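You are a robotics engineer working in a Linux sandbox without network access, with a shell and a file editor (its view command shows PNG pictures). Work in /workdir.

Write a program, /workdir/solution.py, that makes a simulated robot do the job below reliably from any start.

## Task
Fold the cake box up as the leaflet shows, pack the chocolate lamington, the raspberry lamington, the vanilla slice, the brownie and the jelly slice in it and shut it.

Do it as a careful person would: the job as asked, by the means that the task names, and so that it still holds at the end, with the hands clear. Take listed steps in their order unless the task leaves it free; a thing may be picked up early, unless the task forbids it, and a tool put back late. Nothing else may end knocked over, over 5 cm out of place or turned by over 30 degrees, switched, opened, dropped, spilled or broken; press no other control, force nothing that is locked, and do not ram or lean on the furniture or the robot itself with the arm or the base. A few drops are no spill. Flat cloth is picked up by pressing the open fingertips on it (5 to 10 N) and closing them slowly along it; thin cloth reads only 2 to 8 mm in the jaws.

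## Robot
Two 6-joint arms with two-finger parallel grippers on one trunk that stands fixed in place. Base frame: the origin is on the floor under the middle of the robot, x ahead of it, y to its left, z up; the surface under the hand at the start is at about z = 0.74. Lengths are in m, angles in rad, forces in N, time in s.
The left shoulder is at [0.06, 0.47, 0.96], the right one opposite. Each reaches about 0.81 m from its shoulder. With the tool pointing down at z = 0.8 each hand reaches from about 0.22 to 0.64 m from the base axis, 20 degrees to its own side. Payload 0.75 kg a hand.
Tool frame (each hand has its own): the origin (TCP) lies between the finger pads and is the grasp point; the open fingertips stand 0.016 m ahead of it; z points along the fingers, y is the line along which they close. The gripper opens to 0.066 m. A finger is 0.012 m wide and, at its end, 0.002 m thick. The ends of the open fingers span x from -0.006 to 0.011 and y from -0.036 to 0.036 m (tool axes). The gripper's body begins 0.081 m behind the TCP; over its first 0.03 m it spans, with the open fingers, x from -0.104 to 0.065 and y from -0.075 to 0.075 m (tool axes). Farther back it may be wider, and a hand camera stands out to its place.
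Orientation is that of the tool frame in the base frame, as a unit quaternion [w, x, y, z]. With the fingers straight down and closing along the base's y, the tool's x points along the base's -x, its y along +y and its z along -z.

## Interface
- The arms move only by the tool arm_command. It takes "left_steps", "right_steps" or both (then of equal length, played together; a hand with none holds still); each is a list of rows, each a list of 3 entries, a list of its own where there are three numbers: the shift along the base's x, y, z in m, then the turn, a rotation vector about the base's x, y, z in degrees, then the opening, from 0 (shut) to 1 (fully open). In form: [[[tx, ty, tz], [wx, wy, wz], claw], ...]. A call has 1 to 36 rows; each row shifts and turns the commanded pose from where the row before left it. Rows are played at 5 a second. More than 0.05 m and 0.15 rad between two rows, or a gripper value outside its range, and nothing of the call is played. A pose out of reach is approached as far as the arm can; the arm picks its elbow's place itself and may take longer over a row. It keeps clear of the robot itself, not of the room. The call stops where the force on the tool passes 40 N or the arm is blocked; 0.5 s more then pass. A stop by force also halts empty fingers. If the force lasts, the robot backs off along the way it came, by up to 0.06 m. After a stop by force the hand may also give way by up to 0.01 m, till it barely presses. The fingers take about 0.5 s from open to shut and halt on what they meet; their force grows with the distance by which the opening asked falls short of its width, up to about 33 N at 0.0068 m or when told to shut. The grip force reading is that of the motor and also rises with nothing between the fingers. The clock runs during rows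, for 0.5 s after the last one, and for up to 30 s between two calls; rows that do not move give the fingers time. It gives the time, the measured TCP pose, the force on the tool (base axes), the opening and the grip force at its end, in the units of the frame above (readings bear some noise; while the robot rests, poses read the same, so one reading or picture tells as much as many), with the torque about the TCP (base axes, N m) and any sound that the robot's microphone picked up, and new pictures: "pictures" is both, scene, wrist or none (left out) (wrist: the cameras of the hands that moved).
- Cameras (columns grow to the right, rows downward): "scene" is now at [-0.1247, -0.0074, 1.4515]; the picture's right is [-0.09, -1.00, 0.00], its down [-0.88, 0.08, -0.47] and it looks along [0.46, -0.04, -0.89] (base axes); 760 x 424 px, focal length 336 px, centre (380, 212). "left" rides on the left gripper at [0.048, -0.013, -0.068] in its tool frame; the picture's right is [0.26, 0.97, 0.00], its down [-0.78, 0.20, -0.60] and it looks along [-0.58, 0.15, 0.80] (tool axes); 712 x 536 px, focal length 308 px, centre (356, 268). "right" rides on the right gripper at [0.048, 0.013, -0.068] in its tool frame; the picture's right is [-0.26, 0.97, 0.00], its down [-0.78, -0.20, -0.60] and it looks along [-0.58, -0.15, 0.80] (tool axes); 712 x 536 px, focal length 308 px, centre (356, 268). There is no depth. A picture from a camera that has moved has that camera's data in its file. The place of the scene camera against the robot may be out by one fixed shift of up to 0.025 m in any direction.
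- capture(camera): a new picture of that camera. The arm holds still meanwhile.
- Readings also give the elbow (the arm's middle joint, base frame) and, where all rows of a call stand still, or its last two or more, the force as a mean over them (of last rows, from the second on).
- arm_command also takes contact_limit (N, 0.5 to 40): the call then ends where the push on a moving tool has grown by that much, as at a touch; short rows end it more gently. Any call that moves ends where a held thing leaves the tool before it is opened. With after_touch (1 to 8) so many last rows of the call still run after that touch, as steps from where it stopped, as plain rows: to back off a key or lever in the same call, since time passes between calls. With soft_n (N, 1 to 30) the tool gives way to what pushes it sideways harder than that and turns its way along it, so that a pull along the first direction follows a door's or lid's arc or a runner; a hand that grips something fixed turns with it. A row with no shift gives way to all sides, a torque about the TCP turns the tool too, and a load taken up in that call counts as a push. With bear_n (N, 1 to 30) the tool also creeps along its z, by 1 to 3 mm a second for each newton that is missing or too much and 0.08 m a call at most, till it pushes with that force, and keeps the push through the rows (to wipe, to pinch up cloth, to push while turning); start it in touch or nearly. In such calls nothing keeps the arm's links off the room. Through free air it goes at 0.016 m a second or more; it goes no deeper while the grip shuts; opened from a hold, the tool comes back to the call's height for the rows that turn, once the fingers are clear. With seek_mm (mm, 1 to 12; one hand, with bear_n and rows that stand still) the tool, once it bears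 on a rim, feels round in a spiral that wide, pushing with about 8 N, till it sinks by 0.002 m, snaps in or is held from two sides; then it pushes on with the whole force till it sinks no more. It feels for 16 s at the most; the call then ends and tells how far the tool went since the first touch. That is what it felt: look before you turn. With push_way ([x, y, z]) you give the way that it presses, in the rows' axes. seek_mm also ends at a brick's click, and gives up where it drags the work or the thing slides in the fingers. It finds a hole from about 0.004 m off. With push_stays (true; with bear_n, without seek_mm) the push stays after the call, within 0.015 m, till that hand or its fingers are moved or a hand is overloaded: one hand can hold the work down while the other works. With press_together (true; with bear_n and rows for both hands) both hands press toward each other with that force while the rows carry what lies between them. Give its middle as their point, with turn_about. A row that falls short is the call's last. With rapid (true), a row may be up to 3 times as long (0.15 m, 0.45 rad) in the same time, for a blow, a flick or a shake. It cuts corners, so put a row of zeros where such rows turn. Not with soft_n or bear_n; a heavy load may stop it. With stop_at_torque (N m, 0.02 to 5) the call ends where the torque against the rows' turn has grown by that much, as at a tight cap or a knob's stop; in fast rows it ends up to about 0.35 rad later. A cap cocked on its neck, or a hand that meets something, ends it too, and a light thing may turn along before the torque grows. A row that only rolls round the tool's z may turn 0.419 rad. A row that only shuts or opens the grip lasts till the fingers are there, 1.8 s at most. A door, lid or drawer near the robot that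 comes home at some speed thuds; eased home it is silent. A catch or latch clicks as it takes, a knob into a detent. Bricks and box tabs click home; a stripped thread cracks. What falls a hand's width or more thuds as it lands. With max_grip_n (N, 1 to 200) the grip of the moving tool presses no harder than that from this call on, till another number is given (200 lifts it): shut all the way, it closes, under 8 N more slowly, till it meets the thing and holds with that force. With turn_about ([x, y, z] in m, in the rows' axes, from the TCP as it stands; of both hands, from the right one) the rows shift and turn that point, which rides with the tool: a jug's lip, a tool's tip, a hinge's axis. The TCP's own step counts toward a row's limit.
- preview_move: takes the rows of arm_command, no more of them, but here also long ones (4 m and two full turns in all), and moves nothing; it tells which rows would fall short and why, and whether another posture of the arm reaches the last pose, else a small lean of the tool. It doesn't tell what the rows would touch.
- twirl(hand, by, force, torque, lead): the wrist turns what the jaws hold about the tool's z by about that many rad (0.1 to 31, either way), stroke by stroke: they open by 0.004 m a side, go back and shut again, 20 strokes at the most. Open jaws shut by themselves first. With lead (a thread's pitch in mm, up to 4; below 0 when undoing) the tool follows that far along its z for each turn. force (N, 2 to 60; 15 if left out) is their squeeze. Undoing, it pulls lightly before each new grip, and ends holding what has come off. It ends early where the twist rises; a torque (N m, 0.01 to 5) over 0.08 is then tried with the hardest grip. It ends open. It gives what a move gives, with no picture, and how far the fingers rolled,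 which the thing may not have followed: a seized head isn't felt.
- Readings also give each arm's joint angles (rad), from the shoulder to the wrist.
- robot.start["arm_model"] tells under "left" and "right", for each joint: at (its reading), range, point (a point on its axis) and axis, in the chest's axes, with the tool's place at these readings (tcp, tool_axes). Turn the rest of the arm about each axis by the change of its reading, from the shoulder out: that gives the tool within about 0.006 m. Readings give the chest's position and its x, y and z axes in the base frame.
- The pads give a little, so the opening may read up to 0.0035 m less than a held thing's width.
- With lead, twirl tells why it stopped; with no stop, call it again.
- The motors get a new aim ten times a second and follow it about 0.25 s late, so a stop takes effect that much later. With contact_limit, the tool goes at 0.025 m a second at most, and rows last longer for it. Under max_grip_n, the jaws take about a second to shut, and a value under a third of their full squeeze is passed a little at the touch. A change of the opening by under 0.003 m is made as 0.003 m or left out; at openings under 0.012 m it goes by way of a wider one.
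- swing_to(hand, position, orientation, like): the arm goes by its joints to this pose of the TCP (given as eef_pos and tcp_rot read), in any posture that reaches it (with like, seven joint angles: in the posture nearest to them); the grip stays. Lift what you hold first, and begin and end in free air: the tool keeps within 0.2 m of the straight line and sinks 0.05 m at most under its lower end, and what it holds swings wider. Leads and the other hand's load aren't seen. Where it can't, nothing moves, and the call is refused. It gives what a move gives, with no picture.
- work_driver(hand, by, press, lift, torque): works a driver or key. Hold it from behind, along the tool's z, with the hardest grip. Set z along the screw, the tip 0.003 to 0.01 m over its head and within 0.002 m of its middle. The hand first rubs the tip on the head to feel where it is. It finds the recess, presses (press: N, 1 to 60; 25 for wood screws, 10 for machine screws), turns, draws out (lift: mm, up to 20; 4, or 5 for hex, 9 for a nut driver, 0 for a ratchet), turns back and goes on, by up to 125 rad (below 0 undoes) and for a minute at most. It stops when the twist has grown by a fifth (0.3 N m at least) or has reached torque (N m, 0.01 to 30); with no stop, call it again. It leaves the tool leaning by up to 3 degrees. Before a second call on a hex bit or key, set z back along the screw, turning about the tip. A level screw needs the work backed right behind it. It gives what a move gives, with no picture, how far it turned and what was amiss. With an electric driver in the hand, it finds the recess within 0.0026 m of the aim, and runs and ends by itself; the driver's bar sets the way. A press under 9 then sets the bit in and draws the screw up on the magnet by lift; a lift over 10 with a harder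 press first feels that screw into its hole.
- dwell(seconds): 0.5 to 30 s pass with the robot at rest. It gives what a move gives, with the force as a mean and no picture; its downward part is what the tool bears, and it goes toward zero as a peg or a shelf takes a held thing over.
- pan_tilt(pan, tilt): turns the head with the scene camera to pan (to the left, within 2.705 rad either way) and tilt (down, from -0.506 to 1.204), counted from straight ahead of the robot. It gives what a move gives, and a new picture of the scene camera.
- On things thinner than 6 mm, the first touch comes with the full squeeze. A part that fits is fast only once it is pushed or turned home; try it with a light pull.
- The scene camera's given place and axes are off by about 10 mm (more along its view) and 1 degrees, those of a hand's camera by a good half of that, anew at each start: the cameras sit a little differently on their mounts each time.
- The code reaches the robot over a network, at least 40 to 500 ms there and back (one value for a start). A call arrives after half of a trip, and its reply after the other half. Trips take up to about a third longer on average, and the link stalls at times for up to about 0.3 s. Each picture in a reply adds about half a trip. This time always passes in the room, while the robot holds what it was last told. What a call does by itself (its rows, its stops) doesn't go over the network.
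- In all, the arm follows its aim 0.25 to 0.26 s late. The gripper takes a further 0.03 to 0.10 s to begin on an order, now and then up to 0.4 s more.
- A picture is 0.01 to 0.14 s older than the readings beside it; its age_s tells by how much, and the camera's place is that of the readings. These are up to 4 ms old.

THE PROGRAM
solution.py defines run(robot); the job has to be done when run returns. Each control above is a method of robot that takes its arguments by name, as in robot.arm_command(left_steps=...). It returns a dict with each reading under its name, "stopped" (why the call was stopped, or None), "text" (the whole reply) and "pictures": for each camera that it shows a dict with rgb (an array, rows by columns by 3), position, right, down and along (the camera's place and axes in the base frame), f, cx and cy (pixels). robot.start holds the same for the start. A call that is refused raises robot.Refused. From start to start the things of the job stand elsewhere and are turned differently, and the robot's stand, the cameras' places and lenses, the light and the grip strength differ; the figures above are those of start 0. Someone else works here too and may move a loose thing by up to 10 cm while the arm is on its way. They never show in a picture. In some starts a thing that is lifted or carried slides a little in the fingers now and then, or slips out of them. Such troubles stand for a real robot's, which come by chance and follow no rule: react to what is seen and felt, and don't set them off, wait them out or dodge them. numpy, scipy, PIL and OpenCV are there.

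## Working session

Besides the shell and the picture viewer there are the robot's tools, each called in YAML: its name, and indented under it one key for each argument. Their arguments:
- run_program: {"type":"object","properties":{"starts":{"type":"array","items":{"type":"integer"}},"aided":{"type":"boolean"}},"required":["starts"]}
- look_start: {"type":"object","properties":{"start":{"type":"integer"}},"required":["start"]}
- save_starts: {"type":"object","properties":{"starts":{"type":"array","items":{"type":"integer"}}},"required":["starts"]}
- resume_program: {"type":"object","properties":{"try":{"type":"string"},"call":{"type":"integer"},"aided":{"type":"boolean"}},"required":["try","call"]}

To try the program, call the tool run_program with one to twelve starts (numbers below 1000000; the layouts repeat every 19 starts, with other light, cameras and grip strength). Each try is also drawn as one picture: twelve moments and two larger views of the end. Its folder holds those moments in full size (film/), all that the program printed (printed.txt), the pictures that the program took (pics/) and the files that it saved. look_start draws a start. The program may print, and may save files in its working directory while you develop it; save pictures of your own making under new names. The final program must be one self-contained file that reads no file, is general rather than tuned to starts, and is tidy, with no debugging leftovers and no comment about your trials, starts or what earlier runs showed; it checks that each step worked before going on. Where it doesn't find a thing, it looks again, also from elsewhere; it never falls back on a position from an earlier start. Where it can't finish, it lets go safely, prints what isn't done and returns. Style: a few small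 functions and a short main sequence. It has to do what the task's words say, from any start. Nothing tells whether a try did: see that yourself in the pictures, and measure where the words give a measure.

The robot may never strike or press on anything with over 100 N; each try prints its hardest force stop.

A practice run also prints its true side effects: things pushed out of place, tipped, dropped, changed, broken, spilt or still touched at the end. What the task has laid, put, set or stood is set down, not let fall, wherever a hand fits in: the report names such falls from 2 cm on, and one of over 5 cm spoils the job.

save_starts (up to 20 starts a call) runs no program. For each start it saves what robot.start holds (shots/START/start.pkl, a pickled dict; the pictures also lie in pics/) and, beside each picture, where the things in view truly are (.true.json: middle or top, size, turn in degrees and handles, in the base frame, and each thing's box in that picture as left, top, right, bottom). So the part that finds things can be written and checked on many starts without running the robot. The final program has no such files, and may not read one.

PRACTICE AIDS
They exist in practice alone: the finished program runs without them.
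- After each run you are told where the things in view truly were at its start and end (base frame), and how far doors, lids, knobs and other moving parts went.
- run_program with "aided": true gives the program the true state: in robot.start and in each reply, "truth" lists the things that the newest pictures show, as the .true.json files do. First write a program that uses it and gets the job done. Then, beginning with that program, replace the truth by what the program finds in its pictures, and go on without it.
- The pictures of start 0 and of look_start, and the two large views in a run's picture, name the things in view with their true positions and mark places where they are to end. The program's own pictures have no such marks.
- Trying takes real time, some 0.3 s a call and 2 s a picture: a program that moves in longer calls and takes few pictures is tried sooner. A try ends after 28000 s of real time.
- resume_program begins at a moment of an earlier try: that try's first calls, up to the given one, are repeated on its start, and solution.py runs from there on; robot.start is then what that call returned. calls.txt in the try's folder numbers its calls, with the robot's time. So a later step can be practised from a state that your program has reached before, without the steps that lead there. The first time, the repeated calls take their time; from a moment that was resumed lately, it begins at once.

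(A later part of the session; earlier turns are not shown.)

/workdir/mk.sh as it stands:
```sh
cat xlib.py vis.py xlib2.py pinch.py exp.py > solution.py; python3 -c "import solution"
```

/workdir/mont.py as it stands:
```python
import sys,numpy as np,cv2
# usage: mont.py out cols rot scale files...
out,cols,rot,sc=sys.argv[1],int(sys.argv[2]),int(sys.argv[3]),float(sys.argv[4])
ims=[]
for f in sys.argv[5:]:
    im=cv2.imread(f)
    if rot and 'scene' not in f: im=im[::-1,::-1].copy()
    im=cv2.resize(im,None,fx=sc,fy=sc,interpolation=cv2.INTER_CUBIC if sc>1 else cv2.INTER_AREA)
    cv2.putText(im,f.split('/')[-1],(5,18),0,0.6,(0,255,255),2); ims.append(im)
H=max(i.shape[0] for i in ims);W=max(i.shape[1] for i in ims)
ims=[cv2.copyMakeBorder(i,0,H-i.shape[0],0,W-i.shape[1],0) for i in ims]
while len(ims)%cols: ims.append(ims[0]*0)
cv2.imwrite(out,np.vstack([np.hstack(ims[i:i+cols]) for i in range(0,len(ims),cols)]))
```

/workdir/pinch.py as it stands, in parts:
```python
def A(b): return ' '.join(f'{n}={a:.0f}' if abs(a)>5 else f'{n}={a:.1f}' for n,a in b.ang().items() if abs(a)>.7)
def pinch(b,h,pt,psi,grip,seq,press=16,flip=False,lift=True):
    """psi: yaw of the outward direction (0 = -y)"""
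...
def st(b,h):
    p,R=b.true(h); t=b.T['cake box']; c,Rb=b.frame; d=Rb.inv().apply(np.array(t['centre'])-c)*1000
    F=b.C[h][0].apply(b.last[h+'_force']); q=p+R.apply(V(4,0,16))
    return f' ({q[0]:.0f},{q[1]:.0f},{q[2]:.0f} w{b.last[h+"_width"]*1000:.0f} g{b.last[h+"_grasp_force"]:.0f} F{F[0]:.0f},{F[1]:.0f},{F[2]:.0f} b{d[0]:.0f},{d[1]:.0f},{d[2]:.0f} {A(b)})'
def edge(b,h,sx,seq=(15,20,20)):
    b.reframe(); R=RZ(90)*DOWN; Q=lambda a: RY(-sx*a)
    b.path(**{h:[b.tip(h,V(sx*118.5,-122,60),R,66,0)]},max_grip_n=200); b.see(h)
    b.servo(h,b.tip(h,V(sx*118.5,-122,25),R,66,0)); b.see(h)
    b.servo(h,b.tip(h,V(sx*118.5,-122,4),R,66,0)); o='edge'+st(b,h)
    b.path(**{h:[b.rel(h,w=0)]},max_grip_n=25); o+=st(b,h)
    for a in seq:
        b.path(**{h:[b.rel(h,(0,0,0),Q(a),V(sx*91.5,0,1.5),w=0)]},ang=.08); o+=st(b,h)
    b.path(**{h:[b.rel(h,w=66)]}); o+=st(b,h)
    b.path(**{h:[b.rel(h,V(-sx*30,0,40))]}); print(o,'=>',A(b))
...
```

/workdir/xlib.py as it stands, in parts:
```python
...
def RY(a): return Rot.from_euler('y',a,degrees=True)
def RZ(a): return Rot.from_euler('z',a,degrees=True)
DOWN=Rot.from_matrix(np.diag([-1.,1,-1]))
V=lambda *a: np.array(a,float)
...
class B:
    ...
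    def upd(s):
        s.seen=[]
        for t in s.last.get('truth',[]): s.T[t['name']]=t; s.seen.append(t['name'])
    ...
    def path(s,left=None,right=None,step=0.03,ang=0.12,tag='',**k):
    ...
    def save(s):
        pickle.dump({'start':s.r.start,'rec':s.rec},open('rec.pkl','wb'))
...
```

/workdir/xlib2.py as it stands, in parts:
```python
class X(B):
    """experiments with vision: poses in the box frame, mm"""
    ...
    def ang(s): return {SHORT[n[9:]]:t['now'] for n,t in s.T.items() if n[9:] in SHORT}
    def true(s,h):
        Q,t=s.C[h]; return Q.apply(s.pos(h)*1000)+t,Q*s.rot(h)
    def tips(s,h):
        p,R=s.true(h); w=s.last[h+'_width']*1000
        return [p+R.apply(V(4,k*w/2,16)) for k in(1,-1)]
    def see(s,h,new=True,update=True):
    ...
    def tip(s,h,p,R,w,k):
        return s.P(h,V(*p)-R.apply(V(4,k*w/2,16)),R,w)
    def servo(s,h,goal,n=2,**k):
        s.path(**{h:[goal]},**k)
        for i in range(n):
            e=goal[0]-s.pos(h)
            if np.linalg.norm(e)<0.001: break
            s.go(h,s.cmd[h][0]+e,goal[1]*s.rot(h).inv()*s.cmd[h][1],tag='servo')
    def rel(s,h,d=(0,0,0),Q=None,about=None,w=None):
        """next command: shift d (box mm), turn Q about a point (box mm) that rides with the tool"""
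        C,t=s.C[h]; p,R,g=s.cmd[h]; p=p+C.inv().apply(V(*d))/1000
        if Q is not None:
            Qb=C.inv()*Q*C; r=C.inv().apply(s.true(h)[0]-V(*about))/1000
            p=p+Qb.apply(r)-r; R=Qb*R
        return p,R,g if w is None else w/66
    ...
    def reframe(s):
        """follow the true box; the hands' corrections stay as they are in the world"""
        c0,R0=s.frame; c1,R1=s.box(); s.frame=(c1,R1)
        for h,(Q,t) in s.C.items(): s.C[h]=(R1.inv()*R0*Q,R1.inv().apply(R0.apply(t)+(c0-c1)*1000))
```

View /workdir/runs/024_start10/film.png

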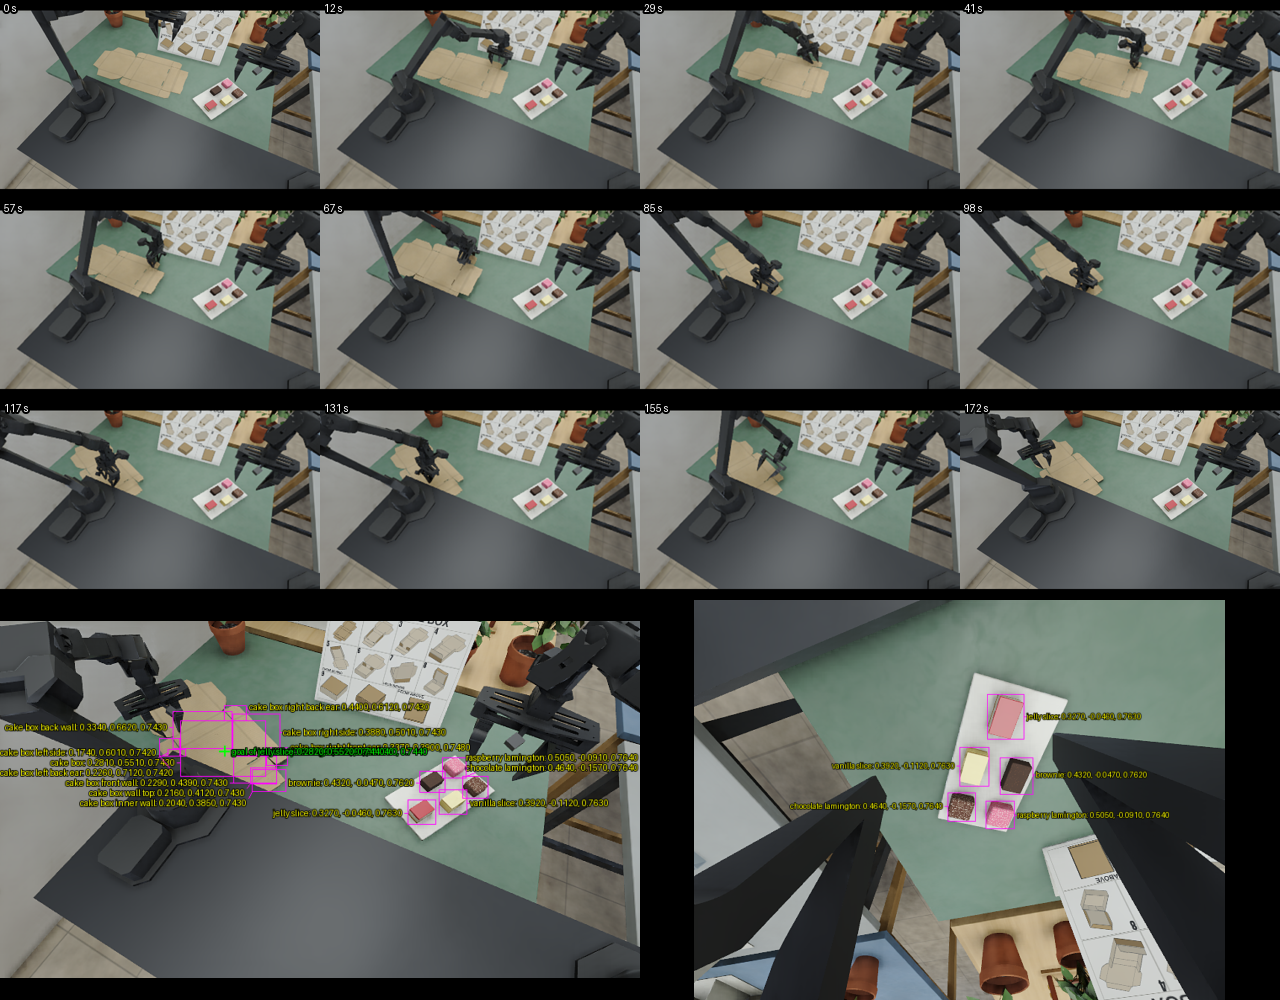

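```bash
cd /workdir
python3 - <<'E'
s=open('pinch.py').read()
s=s[:s.index('def edge(')]+'''def stroke(b,h,H,out,lean,grip,tilts,back=4,w=66,press=10,name='stroke'):
    """H: point on the hinge, out: yaw of the outward direction (0 = -y)"""
    b.reframe(); Z=RZ(out); u=Z.apply(V(0,-1,0)); ax=Z.apply(V(1,0,0)); Q=lambda a: Rot.from_rotvec(np.radians(a)*ax)
    k,R=(1,Z*DOWN) if out<45 else (-1,Z*RZ(180)*DOWN)
    R=Q(lean)*R; i=0 if k>0 else 1; p=V(*H,3)-back*u
    b.path(**{h:[b.tip(h,p+V(0,0,65),R,w,k)]},max_grip_n=200); b.see(h)
    b.servo(h,b.tip(h,p+V(0,0,5),R,w,k),n=1); b.path(**{h:[b.rel(h,(0,0,-press))]},step=.005); o=name+st(b,h)
    b.path(**{h:[b.rel(h,w=0)]},max_grip_n=grip); o+=st(b,h)
    for a in tilts:
        b.path(**{h:[b.rel(h,(0,0,0),Q(-a),b.tips(h)[i],w=0)]},ang=.07); o+=st(b,h)
    w1=min(66,b.last[h+'_width']*1000+20)
    b.path(**{h:[b.rel(h,(0,0,press/2),w=w1)]})
    b.path(**{h:[b.rel(h,b.true(h)[1].apply(V(0,0,-60)))]}); print(o,'=>',A(b))
def edge(b,h,sx,seq=(15,20,15)):
    e=np.radians(b.ang()['RFE' if sx>0 else 'LFE']); y=-93-33*np.cos(e); z=max(6,33*np.sin(e)-6)
    b.reframe(); R=RZ(-90)*DOWN; Q=lambda a: RY(-sx*a)
    b.path(**{h:[b.tip(h,V(sx*118.5,y,65),R,66,0)]},max_grip_n=200); b.see(h)
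    b.servo(h,b.tip(h,V(sx*118.5,y,z+20),R,66,0),n=1); b.see(h)
    b.servo(h,b.tip(h,V(sx*118.5,y,z),R,66,0)); o='edge'+st(b,h)
    b.path(**{h:[b.rel(h,w=0)]},max_grip_n=25); o+=st(b,h)
    for a in seq:
        b.path(**{h:[b.rel(h,(0,0,0),Q(a),V(sx*91.5,0,1.5),w=0)]},ang=.08); o+=st(b,h)
    b.path(**{h:[b.rel(h,w=66)]}); o+=st(b,h)
    b.path(**{h:[b.rel(h,b.true(h)[1].apply(V(0,0,-60)))]}); print(o,'=>',A(b))
'''
open('pinch.py','w').write(s)
E
cat > exp.py <<'E'
def run(robot):
    b=X(robot); h='left'; b.quiet=1
    for sx,e,S in((1,'RFE','RS'),):
        for i in range(2):
            pinch(b,h,(sx*112,-152),0,7,[6,14,15])
            if b.ang()[e]>3: break
        stroke(b,h,(sx*112,-93),0,0,8,[20,20],back=3)
        edge(b,h,sx)
        if b.ang()[S]<10: break
        stroke(b,h,(sx*91.5,-20),sx*90,0,14,[20,25],back=6,press=14)
        stroke(b,h,(sx*91.5,-20),sx*90,5,20,[10,15],back=4,w=60)
    b.save()
E
sh mk.sh
```

```text
(no output)
```

run_program:
  starts: [10]
  aided: true

```text
start 10: the program ran to its end; ended at 111 s after 65 calls; force stops 0; side effects: none; picture: runs/025_start10/film.png
truly, at the start (base frame, m): cake box middle [0.409, 0.338, 0.741], turned 4.0 degrees; chocolate lamington middle [0.464, -0.157, 0.764], turned 58.0 degrees; cake box inside top [0.409, 0.34, 0.743], turned 4.0 degrees; raspberry lamington middle [0.505, -0.091, 0.764], turned 58.0 degrees; vanilla slice middle [0.392, -0.112, 0.763], turned 58.0 degrees; brownie middle [0.432, -0.047, 0.762], turned 58.0 degrees; jelly slice middle [0.327, -0.046, 0.763], turned 58.0 degrees; cake box front wall middle [0.418, 0.215, 0.741], turned to -0.0 degrees (shut 90.0, open 0.0); cake box wall top middle [0.42, 0.185, 0.741], turned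 to -0.0 degrees (shut 90.0, open 0.0); cake box left front ear middle [0.3, 0.207, 0.741], turned to -0.0 degrees (shut 90.0, open 0.0); cake box inner wall middle [0.423, 0.156, 0.741], turned to -0.0 degrees (shut 90.0, open 0.0); cake box left side middle [0.291, 0.329, 0.741], turned to 0.0 degrees (shut 90.0, open 0.0); cake box right front ear middle [0.536, 0.225, 0.741], turned to -0.0 degrees (shut 90.0, open 0.0); cake box right side middle [0.526, 0.347, 0.741], turned to 0.0 degrees (shut 90.0, open 0.0); cake board middle [0.412, -0.08, 0.745], turned 58.0 degrees; cake box back wall middle [0.399, 0.461, 0.741], turned to -0.0 degrees (shut 90.0, open 0.0)
truly, at the end (base frame, m): cake box middle [0.37, 0.358, 0.742], turned 4.0 degrees; chocolate lamington middle [0.464, -0.157, 0.764], turned 58.0 degrees; cake box inside top [0.369, 0.359, 0.743], turned 4.0 degrees; raspberry lamington middle [0.505, -0.091, 0.764], turned 58.0 degrees; vanilla slice middle [0.392, -0.112, 0.763], turned 58.0 degrees; brownie middle [0.432, -0.047, 0.762], turned 58.0 degrees; jelly slice middle [0.327, -0.046, 0.763], turned 58.0 degrees; cake box right side middle [0.484, 0.366, 0.755], turned to 30.7 degrees (shut 90.0, open 0.0); cake box right front ear middle [0.488, 0.244, 0.761], turned to 14.1 degrees (shut 90.0, open 0.0); cake box front wall middle [0.378, 0.235, 0.742], turned to 0.0 degrees (shut 90.0, open 0.0); cake box right back ear middle [0.475, 0.488, 0.755], turned to -0.0 degrees (shut 90.0, open 0.0); cake box wall top middle [0.38, 0.205, 0.742], turned to 0.5 degrees (shut 90.0, open 0.0); cake box back wall middle [0.361, 0.481, 0.742], turned to 0.0 degrees (shut 90.0, open 0.0); cake box inner wall middle [0.382, 0.176, 0.742], turned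 to 0.1 degrees (shut 90.0, open 0.0); cake box left side middle [0.252, 0.349, 0.742], turned to 0.7 degrees (shut 90.0, open 0.0); cake box left front ear middle [0.26, 0.227, 0.742], turned to -0.0 degrees (shut 90.0, open 0.0)
truly, parts that move: cake box front wall turns from 90 (shut) to 0 (open) degrees: -0 at the start, -0.4 to 0.1 on the way, 0 at the end; cake box wall top turns from 90 (shut) to 0 (open) degrees: -0 at the start, -0 to 0.6 on the way, 0.5 at the end; cake box left front ear turns from 90 (shut) to 0 (open) degrees: -0 at the start, -0 to -0 on the way, -0 at the end; cake box inner wall turns from 90 (shut) to 0 (open) degrees: -0 at the start, -0 to 0.1 on the way, 0.1 at the end; cake box left side turns from 90 (shut) to 0 (open) degrees: 0 at the start, 0 to 0.7 on the way, 0.7 at the end; cake box right front ear turns from 90 (shut) to 0 (open) degrees: -0 at the start, -0 to 44.1 on the way, 14.1 at the end; cake box right side turns from 90 (shut) to 0 (open) degrees: 0 at the start, 0 to 63.6 on the way, 30.7 at the end; cake box back wall turns from 90 (shut) to 0 (open) degrees: -0 at the start, -0 to -0 on the way, 0 at the end
7 (65.0 g0 F15 T-0.4 o1 z-0.1/5.7 ) n4 (65.0 g0 F16 T0.1 o1 z-0.5/3.2 )
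    (63.8 g6 F14 T0.6 o0 z-0.1/3.2 ) (63.4 g5 F15 T0.7 o1 z5.8/2.5 RFE=6) (60.7 g5 F12 T0.5 o-2 z19.5/1.6 RFE=21) (37.6 g0 F2 T0.1 o-19 z23.8/3.6 RFE=7) => RFE=7
stroke (110,-123,3 w66 g2 F-10,6,14 b-0,-1,2 RFE=7) (112,-123,3 w63 g7 F-5,3,13 b2,-2,2 RFE=7) (111,-125,13 w56 g6 F-5,2,8 b2,-2,2 RFE=25) (111,-122,22 w55 g5 F-1,-0,6 b4,-3,2 RFE=44) => RFE=17
edge (118,-126,4 w66 g0 F3,-1,8 b1,-1,2 RFE=17) (119,-126,4 w46 g23 F3,-1,3 b-0,-1,2 RFE=17) (119,-127,10 w46 g22 F8,-5,2 b-0,-1,2 RFE=14 RS=15) (116,-126,20 w46 g22 F5,-4,3 b-3,1,1 RFE=14 RS=34) (111,-127,31 w46 g22 F0,-0,3 b-6,5,3 RFE=13 RS=47) (114,-127,35 w65 g0 F0,0,7 b-8,5,2 RFE=14 RS=19) => RFE=14 RS=19
stroke (119,-21,4 w66 g0 F-8,4,25 b0,0,1 RFE=14 RS=19) (119,-23,4 w55 g13 F-10,4,26 b5,-2,1 RFE=14 RS=19) (122,-24,13 w47 g13 F-4,0,20 b6,-2,1 RFE=14 RS=40) (121,-31,27 w47 g12 F2,-3,15 b6,-2,1 RFE=14 RS=64) => RFE=14 RS=30
stroke (119,-20,5 w59 g0 F-9,3,23 b0,0,2 RFE=14 RS=30) (121,-21,4 w44 g19 F-1,0,19 b4,1,2 RFE=14 RS=21) (121,-21,8 w43 g19 F-1,1,20 b4,1,1 RFE=14 RS=31) (120,-22,14 w43 g19 F-6,2,21 b4,1,1 RFE=14 RS=46) => RFE=14 RS=31
```

```bash
cd /workdir; sed -n 44,56p runs/025_start10/calls.txt | cut -c1-150
cat > exp.py <<'E'
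def run(robot):
    b=X(robot); h='left'; b.quiet=1
    print(A(b),b.last['left_width'])
    b.cmd[h][2]=0
    b.last=robot.dwell(seconds=25); b.upd(); print(A(b))
    b.path(**{h:[b.rel(h,(0,0,5),w=66)]}); print(A(b))
    b.path(**{h:[b.rel(h,b.true(h)[1].apply(V(0,0,-60)))]}); print(A(b))
    b.last=robot.dwell(seconds=25); b.upd(); print(A(b))
E
sh mk.sh
```

```text
44 69.8 s arm_command
45 71.1 s arm_command
46 73.8 s arm_command
47 74.1 s capture
48 75.8 s arm_command
49 76.8 s arm_command
50 78.3 s arm_command
51 84.1 s arm_command
52 86.2 s arm_command
53 88.4 s arm_command
54 90.0 s arm_command
55 91.3 s arm_command
56 93.8 s arm_command
```

resume_program:
  try: "runs/025_start10"
  call: 53
  aided: true

```text
start 10: the program ran to its end; ended at 143 s after 4 calls; force stops 0; side effects: none; picture: runs/026_start10/film.png
truly, at the start (base frame, m): cake box middle [0.409, 0.338, 0.741], turned 4.0 degrees; chocolate lamington middle [0.464, -0.157, 0.764], turned 58.0 degrees; cake box inside top [0.409, 0.34, 0.743], turned 4.0 degrees; raspberry lamington middle [0.505, -0.091, 0.764], turned 58.0 degrees; vanilla slice middle [0.392, -0.112, 0.763], turned 58.0 degrees; brownie middle [0.432, -0.047, 0.762], turned 58.0 degrees; jelly slice middle [0.327, -0.046, 0.763], turned 58.0 degrees; cake box front wall middle [0.418, 0.215, 0.741], turned to -0.0 degrees (shut 90.0, open 0.0); cake box wall top middle [0.42, 0.185, 0.741], turned to -0.0 degrees (shut 90.0, open 0.0); cake box left front ear middle [0.3, 0.207, 0.741], turned to -0.0 degrees (shut 90.0, open 0.0); cake box inner wall middle [0.423, 0.156, 0.741], turned to -0.0 degrees (shut 90.0, open 0.0); cake box left side middle [0.291, 0.329, 0.741], turned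 to 0.0 degrees (shut 90.0, open 0.0); cake box right front ear middle [0.536, 0.225, 0.741], turned to -0.0 degrees (shut 90.0, open 0.0); cake box right side middle [0.526, 0.347, 0.741], turned to 0.0 degrees (shut 90.0, open 0.0); cake board middle [0.412, -0.08, 0.745], turned 58.0 degrees; cake box back wall middle [0.399, 0.461, 0.741], turned to -0.0 degrees (shut 90.0, open 0.0)
truly, at the end (base frame, m): cake box middle [0.371, 0.354, 0.742], turned 6.0 degrees; chocolate lamington middle [0.464, -0.157, 0.764], turned 58.0 degrees; cake box inside top [0.371, 0.356, 0.743], turned 6.0 degrees; raspberry lamington middle [0.505, -0.091, 0.764], turned 58.0 degrees; vanilla slice middle [0.392, -0.112, 0.763], turned 58.0 degrees; brownie middle [0.432, -0.047, 0.762], turned 58.0 degrees; jelly slice middle [0.327, -0.046, 0.763], turned 58.0 degrees; cake box right side middle [0.484, 0.365, 0.757], turned to 35.5 degrees (shut 90.0, open 0.0); cake box right front ear middle [0.491, 0.243, 0.763], turned to 14.0 degrees (shut 90.0, open 0.0); cake box front wall middle [0.383, 0.231, 0.742], turned to -0.0 degrees (shut 90.0, open 0.0); cake box wall top middle [0.386, 0.202, 0.742], turned to 0.5 degrees (shut 90.0, open 0.0); cake box right back ear middle [0.472, 0.487, 0.757], turned to -0.0 degrees (shut 90.0, open 0.0); cake box back wall middle [0.359, 0.477, 0.742], turned to -0.0 degrees (shut 90.0, open 0.0); cake box inner wall middle [0.388, 0.172, 0.742], turned to 0.1 degrees (shut 90.0, open 0.0); cake box left side middle [0.253, 0.343, 0.742], turned to 0.7 degrees (shut 90.0, open 0.0); cake box left front ear middle [0.265, 0.221, 0.742], turned to -0.0 degrees (shut 90.0, open 0.0)
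truly, parts that move: cake box front wall turns from 90 (shut) to 0 (open) degrees: -0 at the start, -0.4 to 0.1 on the way, -0 at the end; cake box wall top turns from 90 (shut) to 0 (open) degrees: -0 at the start, -0 to 0.6 on the way, 0.5 at the end; cake box left front ear turns from 90 (shut) to 0 (open) degrees: -0 at the start, -0 to -0 on the way, -0 at the end; cake box inner wall turns from 90 (shut) to 0 (open) degrees: -0 at the start, -0 to 0.1 on the way, 0.1 at the end; cake box left side turns from 90 (shut) to 0 (open) degrees: 0 at the start, 0 to 0.7 on the way, 0.7 at the end; cake box right front ear turns from 90 (shut) to 0 (open) degrees: -0 at the start, -0 to 44.1 on the way, 14 at the end; cake box right side turns from 90 (shut) to 0 (open) degrees: 0 at the start, 0 to 63.9 on the way, 35.5 at the end; cake box back wall turns from 90 (shut) to 0 (open) degrees: -0 at the start, -0 to -0 on the way, -0 at the end
RS=64 RFE=14 0.0469
RS=64 RFE=14
RS=36 RFE=14
RS=36 RFE=14
RS=36 RFE=14
```

```bash
cd /workdir
cat > exp.py <<'E'
def run(robot):
    b=X(robot); h='left'; b.quiet=1; sx=1
    b.path(left=[b.rel(h,w=66)]); b.see(h)
    for i in range(3):
        stroke(b,h,(sx*91.5,-20),sx*90,-2,14 if i==0 else 20,[25,24],back=7,press=12)
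    b.save()
E
sh mk.sh
```

```text
(no output)
```

resume_program:
  try: "runs/025_start10"
  call: 57
  aided: true

```text
start 10: the program ran to its end; ended at 153 s after 32 calls; force stops 2, the hardest at 46 N; side effects: slice box right side is still touched; picture: runs/027_start10/film.png
truly, at the start (base frame, m): cake box middle [0.409, 0.338, 0.741], turned 4.0 degrees; chocolate lamington middle [0.464, -0.157, 0.764], turned 58.0 degrees; cake box inside top [0.409, 0.34, 0.743], turned 4.0 degrees; raspberry lamington middle [0.505, -0.091, 0.764], turned 58.0 degrees; vanilla slice middle [0.392, -0.112, 0.763], turned 58.0 degrees; brownie middle [0.432, -0.047, 0.762], turned 58.0 degrees; jelly slice middle [0.327, -0.046, 0.763], turned 58.0 degrees; cake box front wall middle [0.418, 0.215, 0.741], turned to -0.0 degrees (shut 90.0, open 0.0); cake box wall top middle [0.42, 0.185, 0.741], turned to -0.0 degrees (shut 90.0, open 0.0); cake box left front ear middle [0.3, 0.207, 0.741], turned to -0.0 degrees (shut 90.0, open 0.0); cake box inner wall middle [0.423, 0.156, 0.741], turned to -0.0 degrees (shut 90.0, open 0.0); cake box left side middle [0.291, 0.329, 0.741], turned to 0.0 degrees (shut 90.0, open 0.0); cake box right front ear middle [0.536, 0.225, 0.741], turned to -0.0 degrees (shut 90.0, open 0.0); cake box right side middle [0.526, 0.347, 0.741], turned to 0.0 degrees (shut 90.0, open 0.0); cake board middle [0.412, -0.08, 0.745], turned 58.0 degrees; cake box back wall middle [0.399, 0.461, 0.741], turned to -0.0 degrees (shut 90.0, open 0.0)
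truly, at the end (base frame, m): cake box middle [0.248, 0.38, 0.757], turned 5.0 degrees; chocolate lamington middle [0.464, -0.157, 0.764], turned 58.0 degrees; raspberry lamington middle [0.505, -0.091, 0.764], turned 58.0 degrees; vanilla slice middle [0.392, -0.112, 0.763], turned 58.0 degrees; brownie middle [0.432, -0.047, 0.762], turned 58.0 degrees; jelly slice middle [0.327, -0.046, 0.763], turned 58.0 degrees; cake box right side middle [0.329, 0.389, 0.795], turned to 102.0 degrees (shut 90.0, open 0.0); cake box right front ear middle [0.337, 0.266, 0.795], turned to 8.1 degrees (shut 90.0, open 0.0); cake box front wall middle [0.26, 0.258, 0.758], turned to -0.2 degrees (shut 90.0, open 0.0); cake box wall top middle [0.262, 0.228, 0.759], turned to 0.7 degrees (shut 90.0, open 0.0); cake box back wall middle [0.237, 0.503, 0.755], turned to -0.1 degrees (shut 90.0, open 0.0); cake box inner wall middle [0.265, 0.199, 0.76], turned to 1.2 degrees (shut 90.0, open 0.0); cake box right lid wing middle [0.332, 0.634, 0.769], turned to 0.1 degrees (shut 90.0, open 0.0); cake box lid middle [0.226, 0.621, 0.754], turned to 0.1 degrees (shut 90.0, open 0.0); cake board middle [0.412, -0.08, 0.745], turned 58.0 degrees; cake box lid flap middle [0.215, 0.734, 0.752], turned to 0.1 degrees (shut 90.0, open 0.0)
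truly, parts that move: cake box front wall turns from 90 (shut) to 0 (open) degrees: -0 at the start, -5.9 to 0.8 on the way, -0.2 at the end; cake box wall top turns from 90 (shut) to 0 (open) degrees: -0 at the start, -0 to 3.2 on the way, 0.7 at the end; cake box left front ear turns from 90 (shut) to 0 (open) degrees: -0 at the start, -0 to 1.2 on the way, 0.6 at the end; cake box inner wall turns from 90 (shut) to 0 (open) degrees: -0 at the start, -0 to 1.6 on the way, 1.2 at the end; cake box left side turns from 90 (shut) to 0 (open) degrees: 0 at the start, 0 to 0.7 on the way, 0.6 at the end; cake box right front ear turns from 90 (shut) to 0 (open) degrees: -0 at the start, -0 to 14.1 on the way, 8.1 at the end; cake box right side turns from 90 (shut) to 0 (open) degrees: 0 at the start, 0 to 134 on the way, 102 at the end; cake box back wall turns from 90 (shut) to 0 (open) degrees: -0 at the start, -2.4 to 1.3 on the way, -0.1 at the end
stroke (118,-19,6 w66 g1 F-8,3,29 b0,0,1 RS=30 RFE=14) (118,-21,6 w51 g13 F-12,5,24 b7,-2,1 RS=30 RFE=14) (121,-22,16 w44 g12 F-1,-1,15 b6,-2,1 RS=55 RFE=14) (117,-30,29 w41 g12 F-2,-2,19 b6,-2,1 RS=81 RFE=14) => RS=39 RFE=14 BW=-2.4 LFE=1.2
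18  l: [117.7 -23.5   5.9] [110.4 -23.5   5.7] e[0. 0. 0.] F[-2  1  0] w7.3 g4 box[16  0  2] y6 t0 RS=81.2 RFE=14.1 LFE=1.0 |stopped in row 1 (left hand): the force on the tool passed its limit at 42 N (the readings are from after the stop); the commanded pose is now the measured one
stroke (118,-20,7 w65 g4 F-9,3,33 b-4,2,1 RS=38 RFE=14 FW=0.8 LFE=1.2) (114,-24,6 w7 g4 F-2,1,0 b16,0,2 RS=81 RFE=14 LFE=1.0) (119,-23,10 w3 g22 F3,-4,6 b17,1,3 RS=109 RFE=14 FW=-3.5 WT=1.3 BW=0.9 IW=0.9 LFE=1.0) (122,-30,20 w16 g22 F-3,-5,22 b15,2,4 RS=118 RFE=14 FW=-6 WT=3.2 BW=1.3 IW=1.6 LFE=0.9) => RS=62 RFE=14 IW=1.1 LFE=0.9
27  l: [150.9 -20.4   7.9] [ 85.  -20.4   5.1] e[0. 0. 0.] F[-2  0  2] w66.0 g0 box[0 0 1] y6 t0 RS=62.5 RFE=13.6 IW=1.1 |stopped in row 3 (left hand): the force on the tool passed its limit at 46 N (the readings are from after the stop); the commanded pose is now the measured one
stroke (118,-20,7 w66 g0 F-2,-0,2 b0,0,1 RS=62 RFE=14 IW=1.1 LFE=0.9) (118,-20,7 w2 g20 F-3,1,1 b27,1,2 RS=92 RFE=14 IW=1.0) (124,-22,11 w2 g21 F3,0,3 b26,1,3 RS=114 RFE=14 FW=-4.7 WT=2.1 BW=1.1 IW=1.5) (122,-24,11 w3 g19 F1,-4,6 b28,9,2 RS=134 WT=0.8 IW=1.2) => RS=102 RFE=8 IW=1.2
```

```bash
cd /workdir
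cat > exp.py <<'E'
import re
def ok(b,h,p,R):
    p0,R0,g=b.cmd[h]; hi=V(.42,p[1],.9); 
    rows=[[list(hi-p0),list(np.degrees((R*R0.inv()).as_rotvec())),.7],[list(V(.42,p[1],p[2])-hi),[0,0,0],.7]]+[[[-.01,0,0],[0,0,0],.7]]*26
    t=b.r.preview_move(**{h+'_steps':rows})['text']
    return t
def run(robot):
    b=B(robot)
    for name,R0 in(('-90',RZ(-90)*DOWN),('0',DOWN),('90',RZ(90)*DOWN)):
      for lean in (0,15,30):
        o=f'{name} lean{lean}:'
        for y in(.1,.2,.3,.4,.5,.6):
            t=ok(b,'left',V(0,y,.77),RY(-lean)*R0)
            if y==.3 and lean==30 and name=='-90': print(t[:600])
            m=re.search(r'row (\d+): ([^;]*)',t)
            o+=f' y{y}:'+(f'{.42-(int(m[1])-3)*.01:.2f}{m[2][:7] if "body" not in m[2] else ""}' if m else 'ok')
        print(o)
E
sh mk.sh
```

```text
(no output)
```

run_program:
  starts: [10]

```text
start 10: the program ran to its end; ended at 19 s after 54 calls; force stops 0; side effects: none; picture: runs/028_start10/film.png
truly, at the start (base frame, m): cake box middle [0.409, 0.338, 0.741], turned 4.0 degrees; chocolate lamington middle [0.464, -0.157, 0.764], turned 58.0 degrees; cake box inside top [0.409, 0.34, 0.743], turned 4.0 degrees; raspberry lamington middle [0.505, -0.091, 0.764], turned 58.0 degrees; vanilla slice middle [0.392, -0.112, 0.763], turned 58.0 degrees; brownie middle [0.432, -0.047, 0.762], turned 58.0 degrees; jelly slice middle [0.327, -0.046, 0.763], turned 58.0 degrees; cake box front wall middle [0.418, 0.215, 0.741], turned to -0.0 degrees (shut 90.0, open 0.0); cake box wall top middle [0.42, 0.185, 0.741], turned to -0.0 degrees (shut 90.0, open 0.0); cake box left front ear middle [0.3, 0.207, 0.741], turned to -0.0 degrees (shut 90.0, open 0.0); cake box inner wall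 middle [0.423, 0.156, 0.741], turned to -0.0 degrees (shut 90.0, open 0.0); cake box left side middle [0.291, 0.329, 0.741], turned to 0.0 degrees (shut 90.0, open 0.0); cake box right front ear middle [0.536, 0.225, 0.741], turned to -0.0 degrees (shut 90.0, open 0.0); cake box right side middle [0.526, 0.347, 0.741], turned to 0.0 degrees (shut 90.0, open 0.0); cake board middle [0.412, -0.08, 0.745], turned 58.0 degrees; cake box back wall middle [0.399, 0.461, 0.741], turned to -0.0 degrees (shut 90.0, open 0.0)
truly, at the end (base frame, m): cake box middle [0.409, 0.338, 0.741], turned 4.0 degrees; chocolate lamington middle [0.464, -0.157, 0.764], turned 58.0 degrees; cake box inside top [0.409, 0.34, 0.743], turned 4.0 degrees; raspberry lamington middle [0.505, -0.091, 0.764], turned 58.0 degrees; vanilla slice middle [0.392, -0.112, 0.763], turned 58.0 degrees; brownie middle [0.432, -0.047, 0.762], turned 58.0 degrees; jelly slice middle [0.327, -0.046, 0.763], turned 58.0 degrees; cake box front wall middle [0.418, 0.215, 0.741], turned to -0.0 degrees (shut 90.0, open 0.0); cake box wall top middle [0.42, 0.185, 0.741], turned to -0.0 degrees (shut 90.0, open 0.0); cake box left front ear middle [0.3, 0.207, 0.741], turned to -0.0 degrees (shut 90.0, open 0.0); cake box inner wall middle [0.423, 0.156, 0.741], turned to -0.0 degrees (shut 90.0, open 0.0); cake box left side middle [0.291, 0.329, 0.741], turned to 0.0 degrees (shut 90.0, open 0.0); cake box right front ear middle [0.536, 0.225, 0.741], turned to -0.0 degrees (shut 90.0, open 0.0); cake box right side middle [0.526, 0.347, 0.741], turned to 0.0 degrees (shut 90.0, open 0.0); cake board middle [0.412, -0.08, 0.745], turned 58.0 degrees; cake box back wall middle [0.399, 0.461, 0.741], turned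 to -0.0 degrees (shut 90.0, open 0.0)
truly, parts that move: cake box front wall turns from 90 (shut) to 0 (open) degrees: -0 at the start, -0 to -0 on the way, -0 at the end; cake box wall top turns from 90 (shut) to 0 (open) degrees: -0 at the start, -0 to -0 on the way, -0 at the end; cake box left front ear turns from 90 (shut) to 0 (open) degrees: -0 at the start, -0 to -0 on the way, -0 at the end; cake box inner wall turns from 90 (shut) to 0 (open) degrees: -0 at the start, -0 to -0 on the way, -0 at the end; cake box left side turns from 90 (shut) to 0 (open) degrees: 0 at the start, 0 to 0 on the way, 0 at the end; cake box right front ear turns from 90 (shut) to 0 (open) degrees: -0 at the start, -0 to -0 on the way, -0 at the end; cake box right side turns from 90 (shut) to 0 (open) degrees: 0 at the start, 0 to 0 on the way, 0 at the end; cake box back wall turns from 90 (shut) to 0 (open) degrees: -0 at the start, -0 to -0 on the way, -0 at the end
-90 lean0: y0.1:0.24 y0.2:0.24 y0.3:0.24 y0.4:0.24 y0.5:0.25 y0.6:0.24
-90 lean15: y0.1:0.27 y0.2:0.27 y0.3:0.27 y0.4:0.27 y0.5:0.27 y0.6:0.27
left hand would fall short: row 16, 17, 18, 19, 20, 21, 22, 23, 24, 25, 26, 27, 28 (row 16: the arm would meet the robot's body; short by 0.012 m and 0.0 rad; no clear posture reaches the last pose from here)
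-90 lean30: y0.1:0.29 y0.2:0.29 y0.3:0.29 y0.4:0.29 y0.5:0.43joint 6 y0.6:0.43joint 6
0 lean0: y0.1:0.21 y0.2:0.21 y0.3:0.21 y0.4:0.21 y0.5:0.24 y0.6:0.21
0 lean15: y0.1:0.26 y0.2:0.26 y0.3:0.26 y0.4:0.26 y0.5:0.26 y0.6:0.26
0 lean30: y0.1:0.28 y0.2:0.28 y0.3:0.28 y0.4:0.28 y0.5:0.28 y0.6:0.28
90 lean0: y0.1:0.24 y0.2:0.24 y0.3:0.24 y0.4:0.24 y0.5:0.25 y0.6:0.24
90 lean15: y0.1:0.27 y0.2:0.27joint 6 y0.3:0.27joint 6 y0.4:0.27 y0.5:0.27 y0.6:0.27
90 lean30: y0.1:0.43joint 6 y0.2:0.43joint 6 y0.3:0.43joint 6 y0.4:0.43joint 6 y0.5:0.43the arm y0.6:0.29
```

```bash
cd /workdir
ls runs/027_start10/pics; python3 mont.py a.png 2 1 1 $(ls runs/027_start10/pics/*.png | tail -2)
```

```text
073_left.json
073_left.png
075_left.json
075_left.png
078_left.json
078_left.png
090_left.json
090_left.png
103_left.json
103_left.png
```

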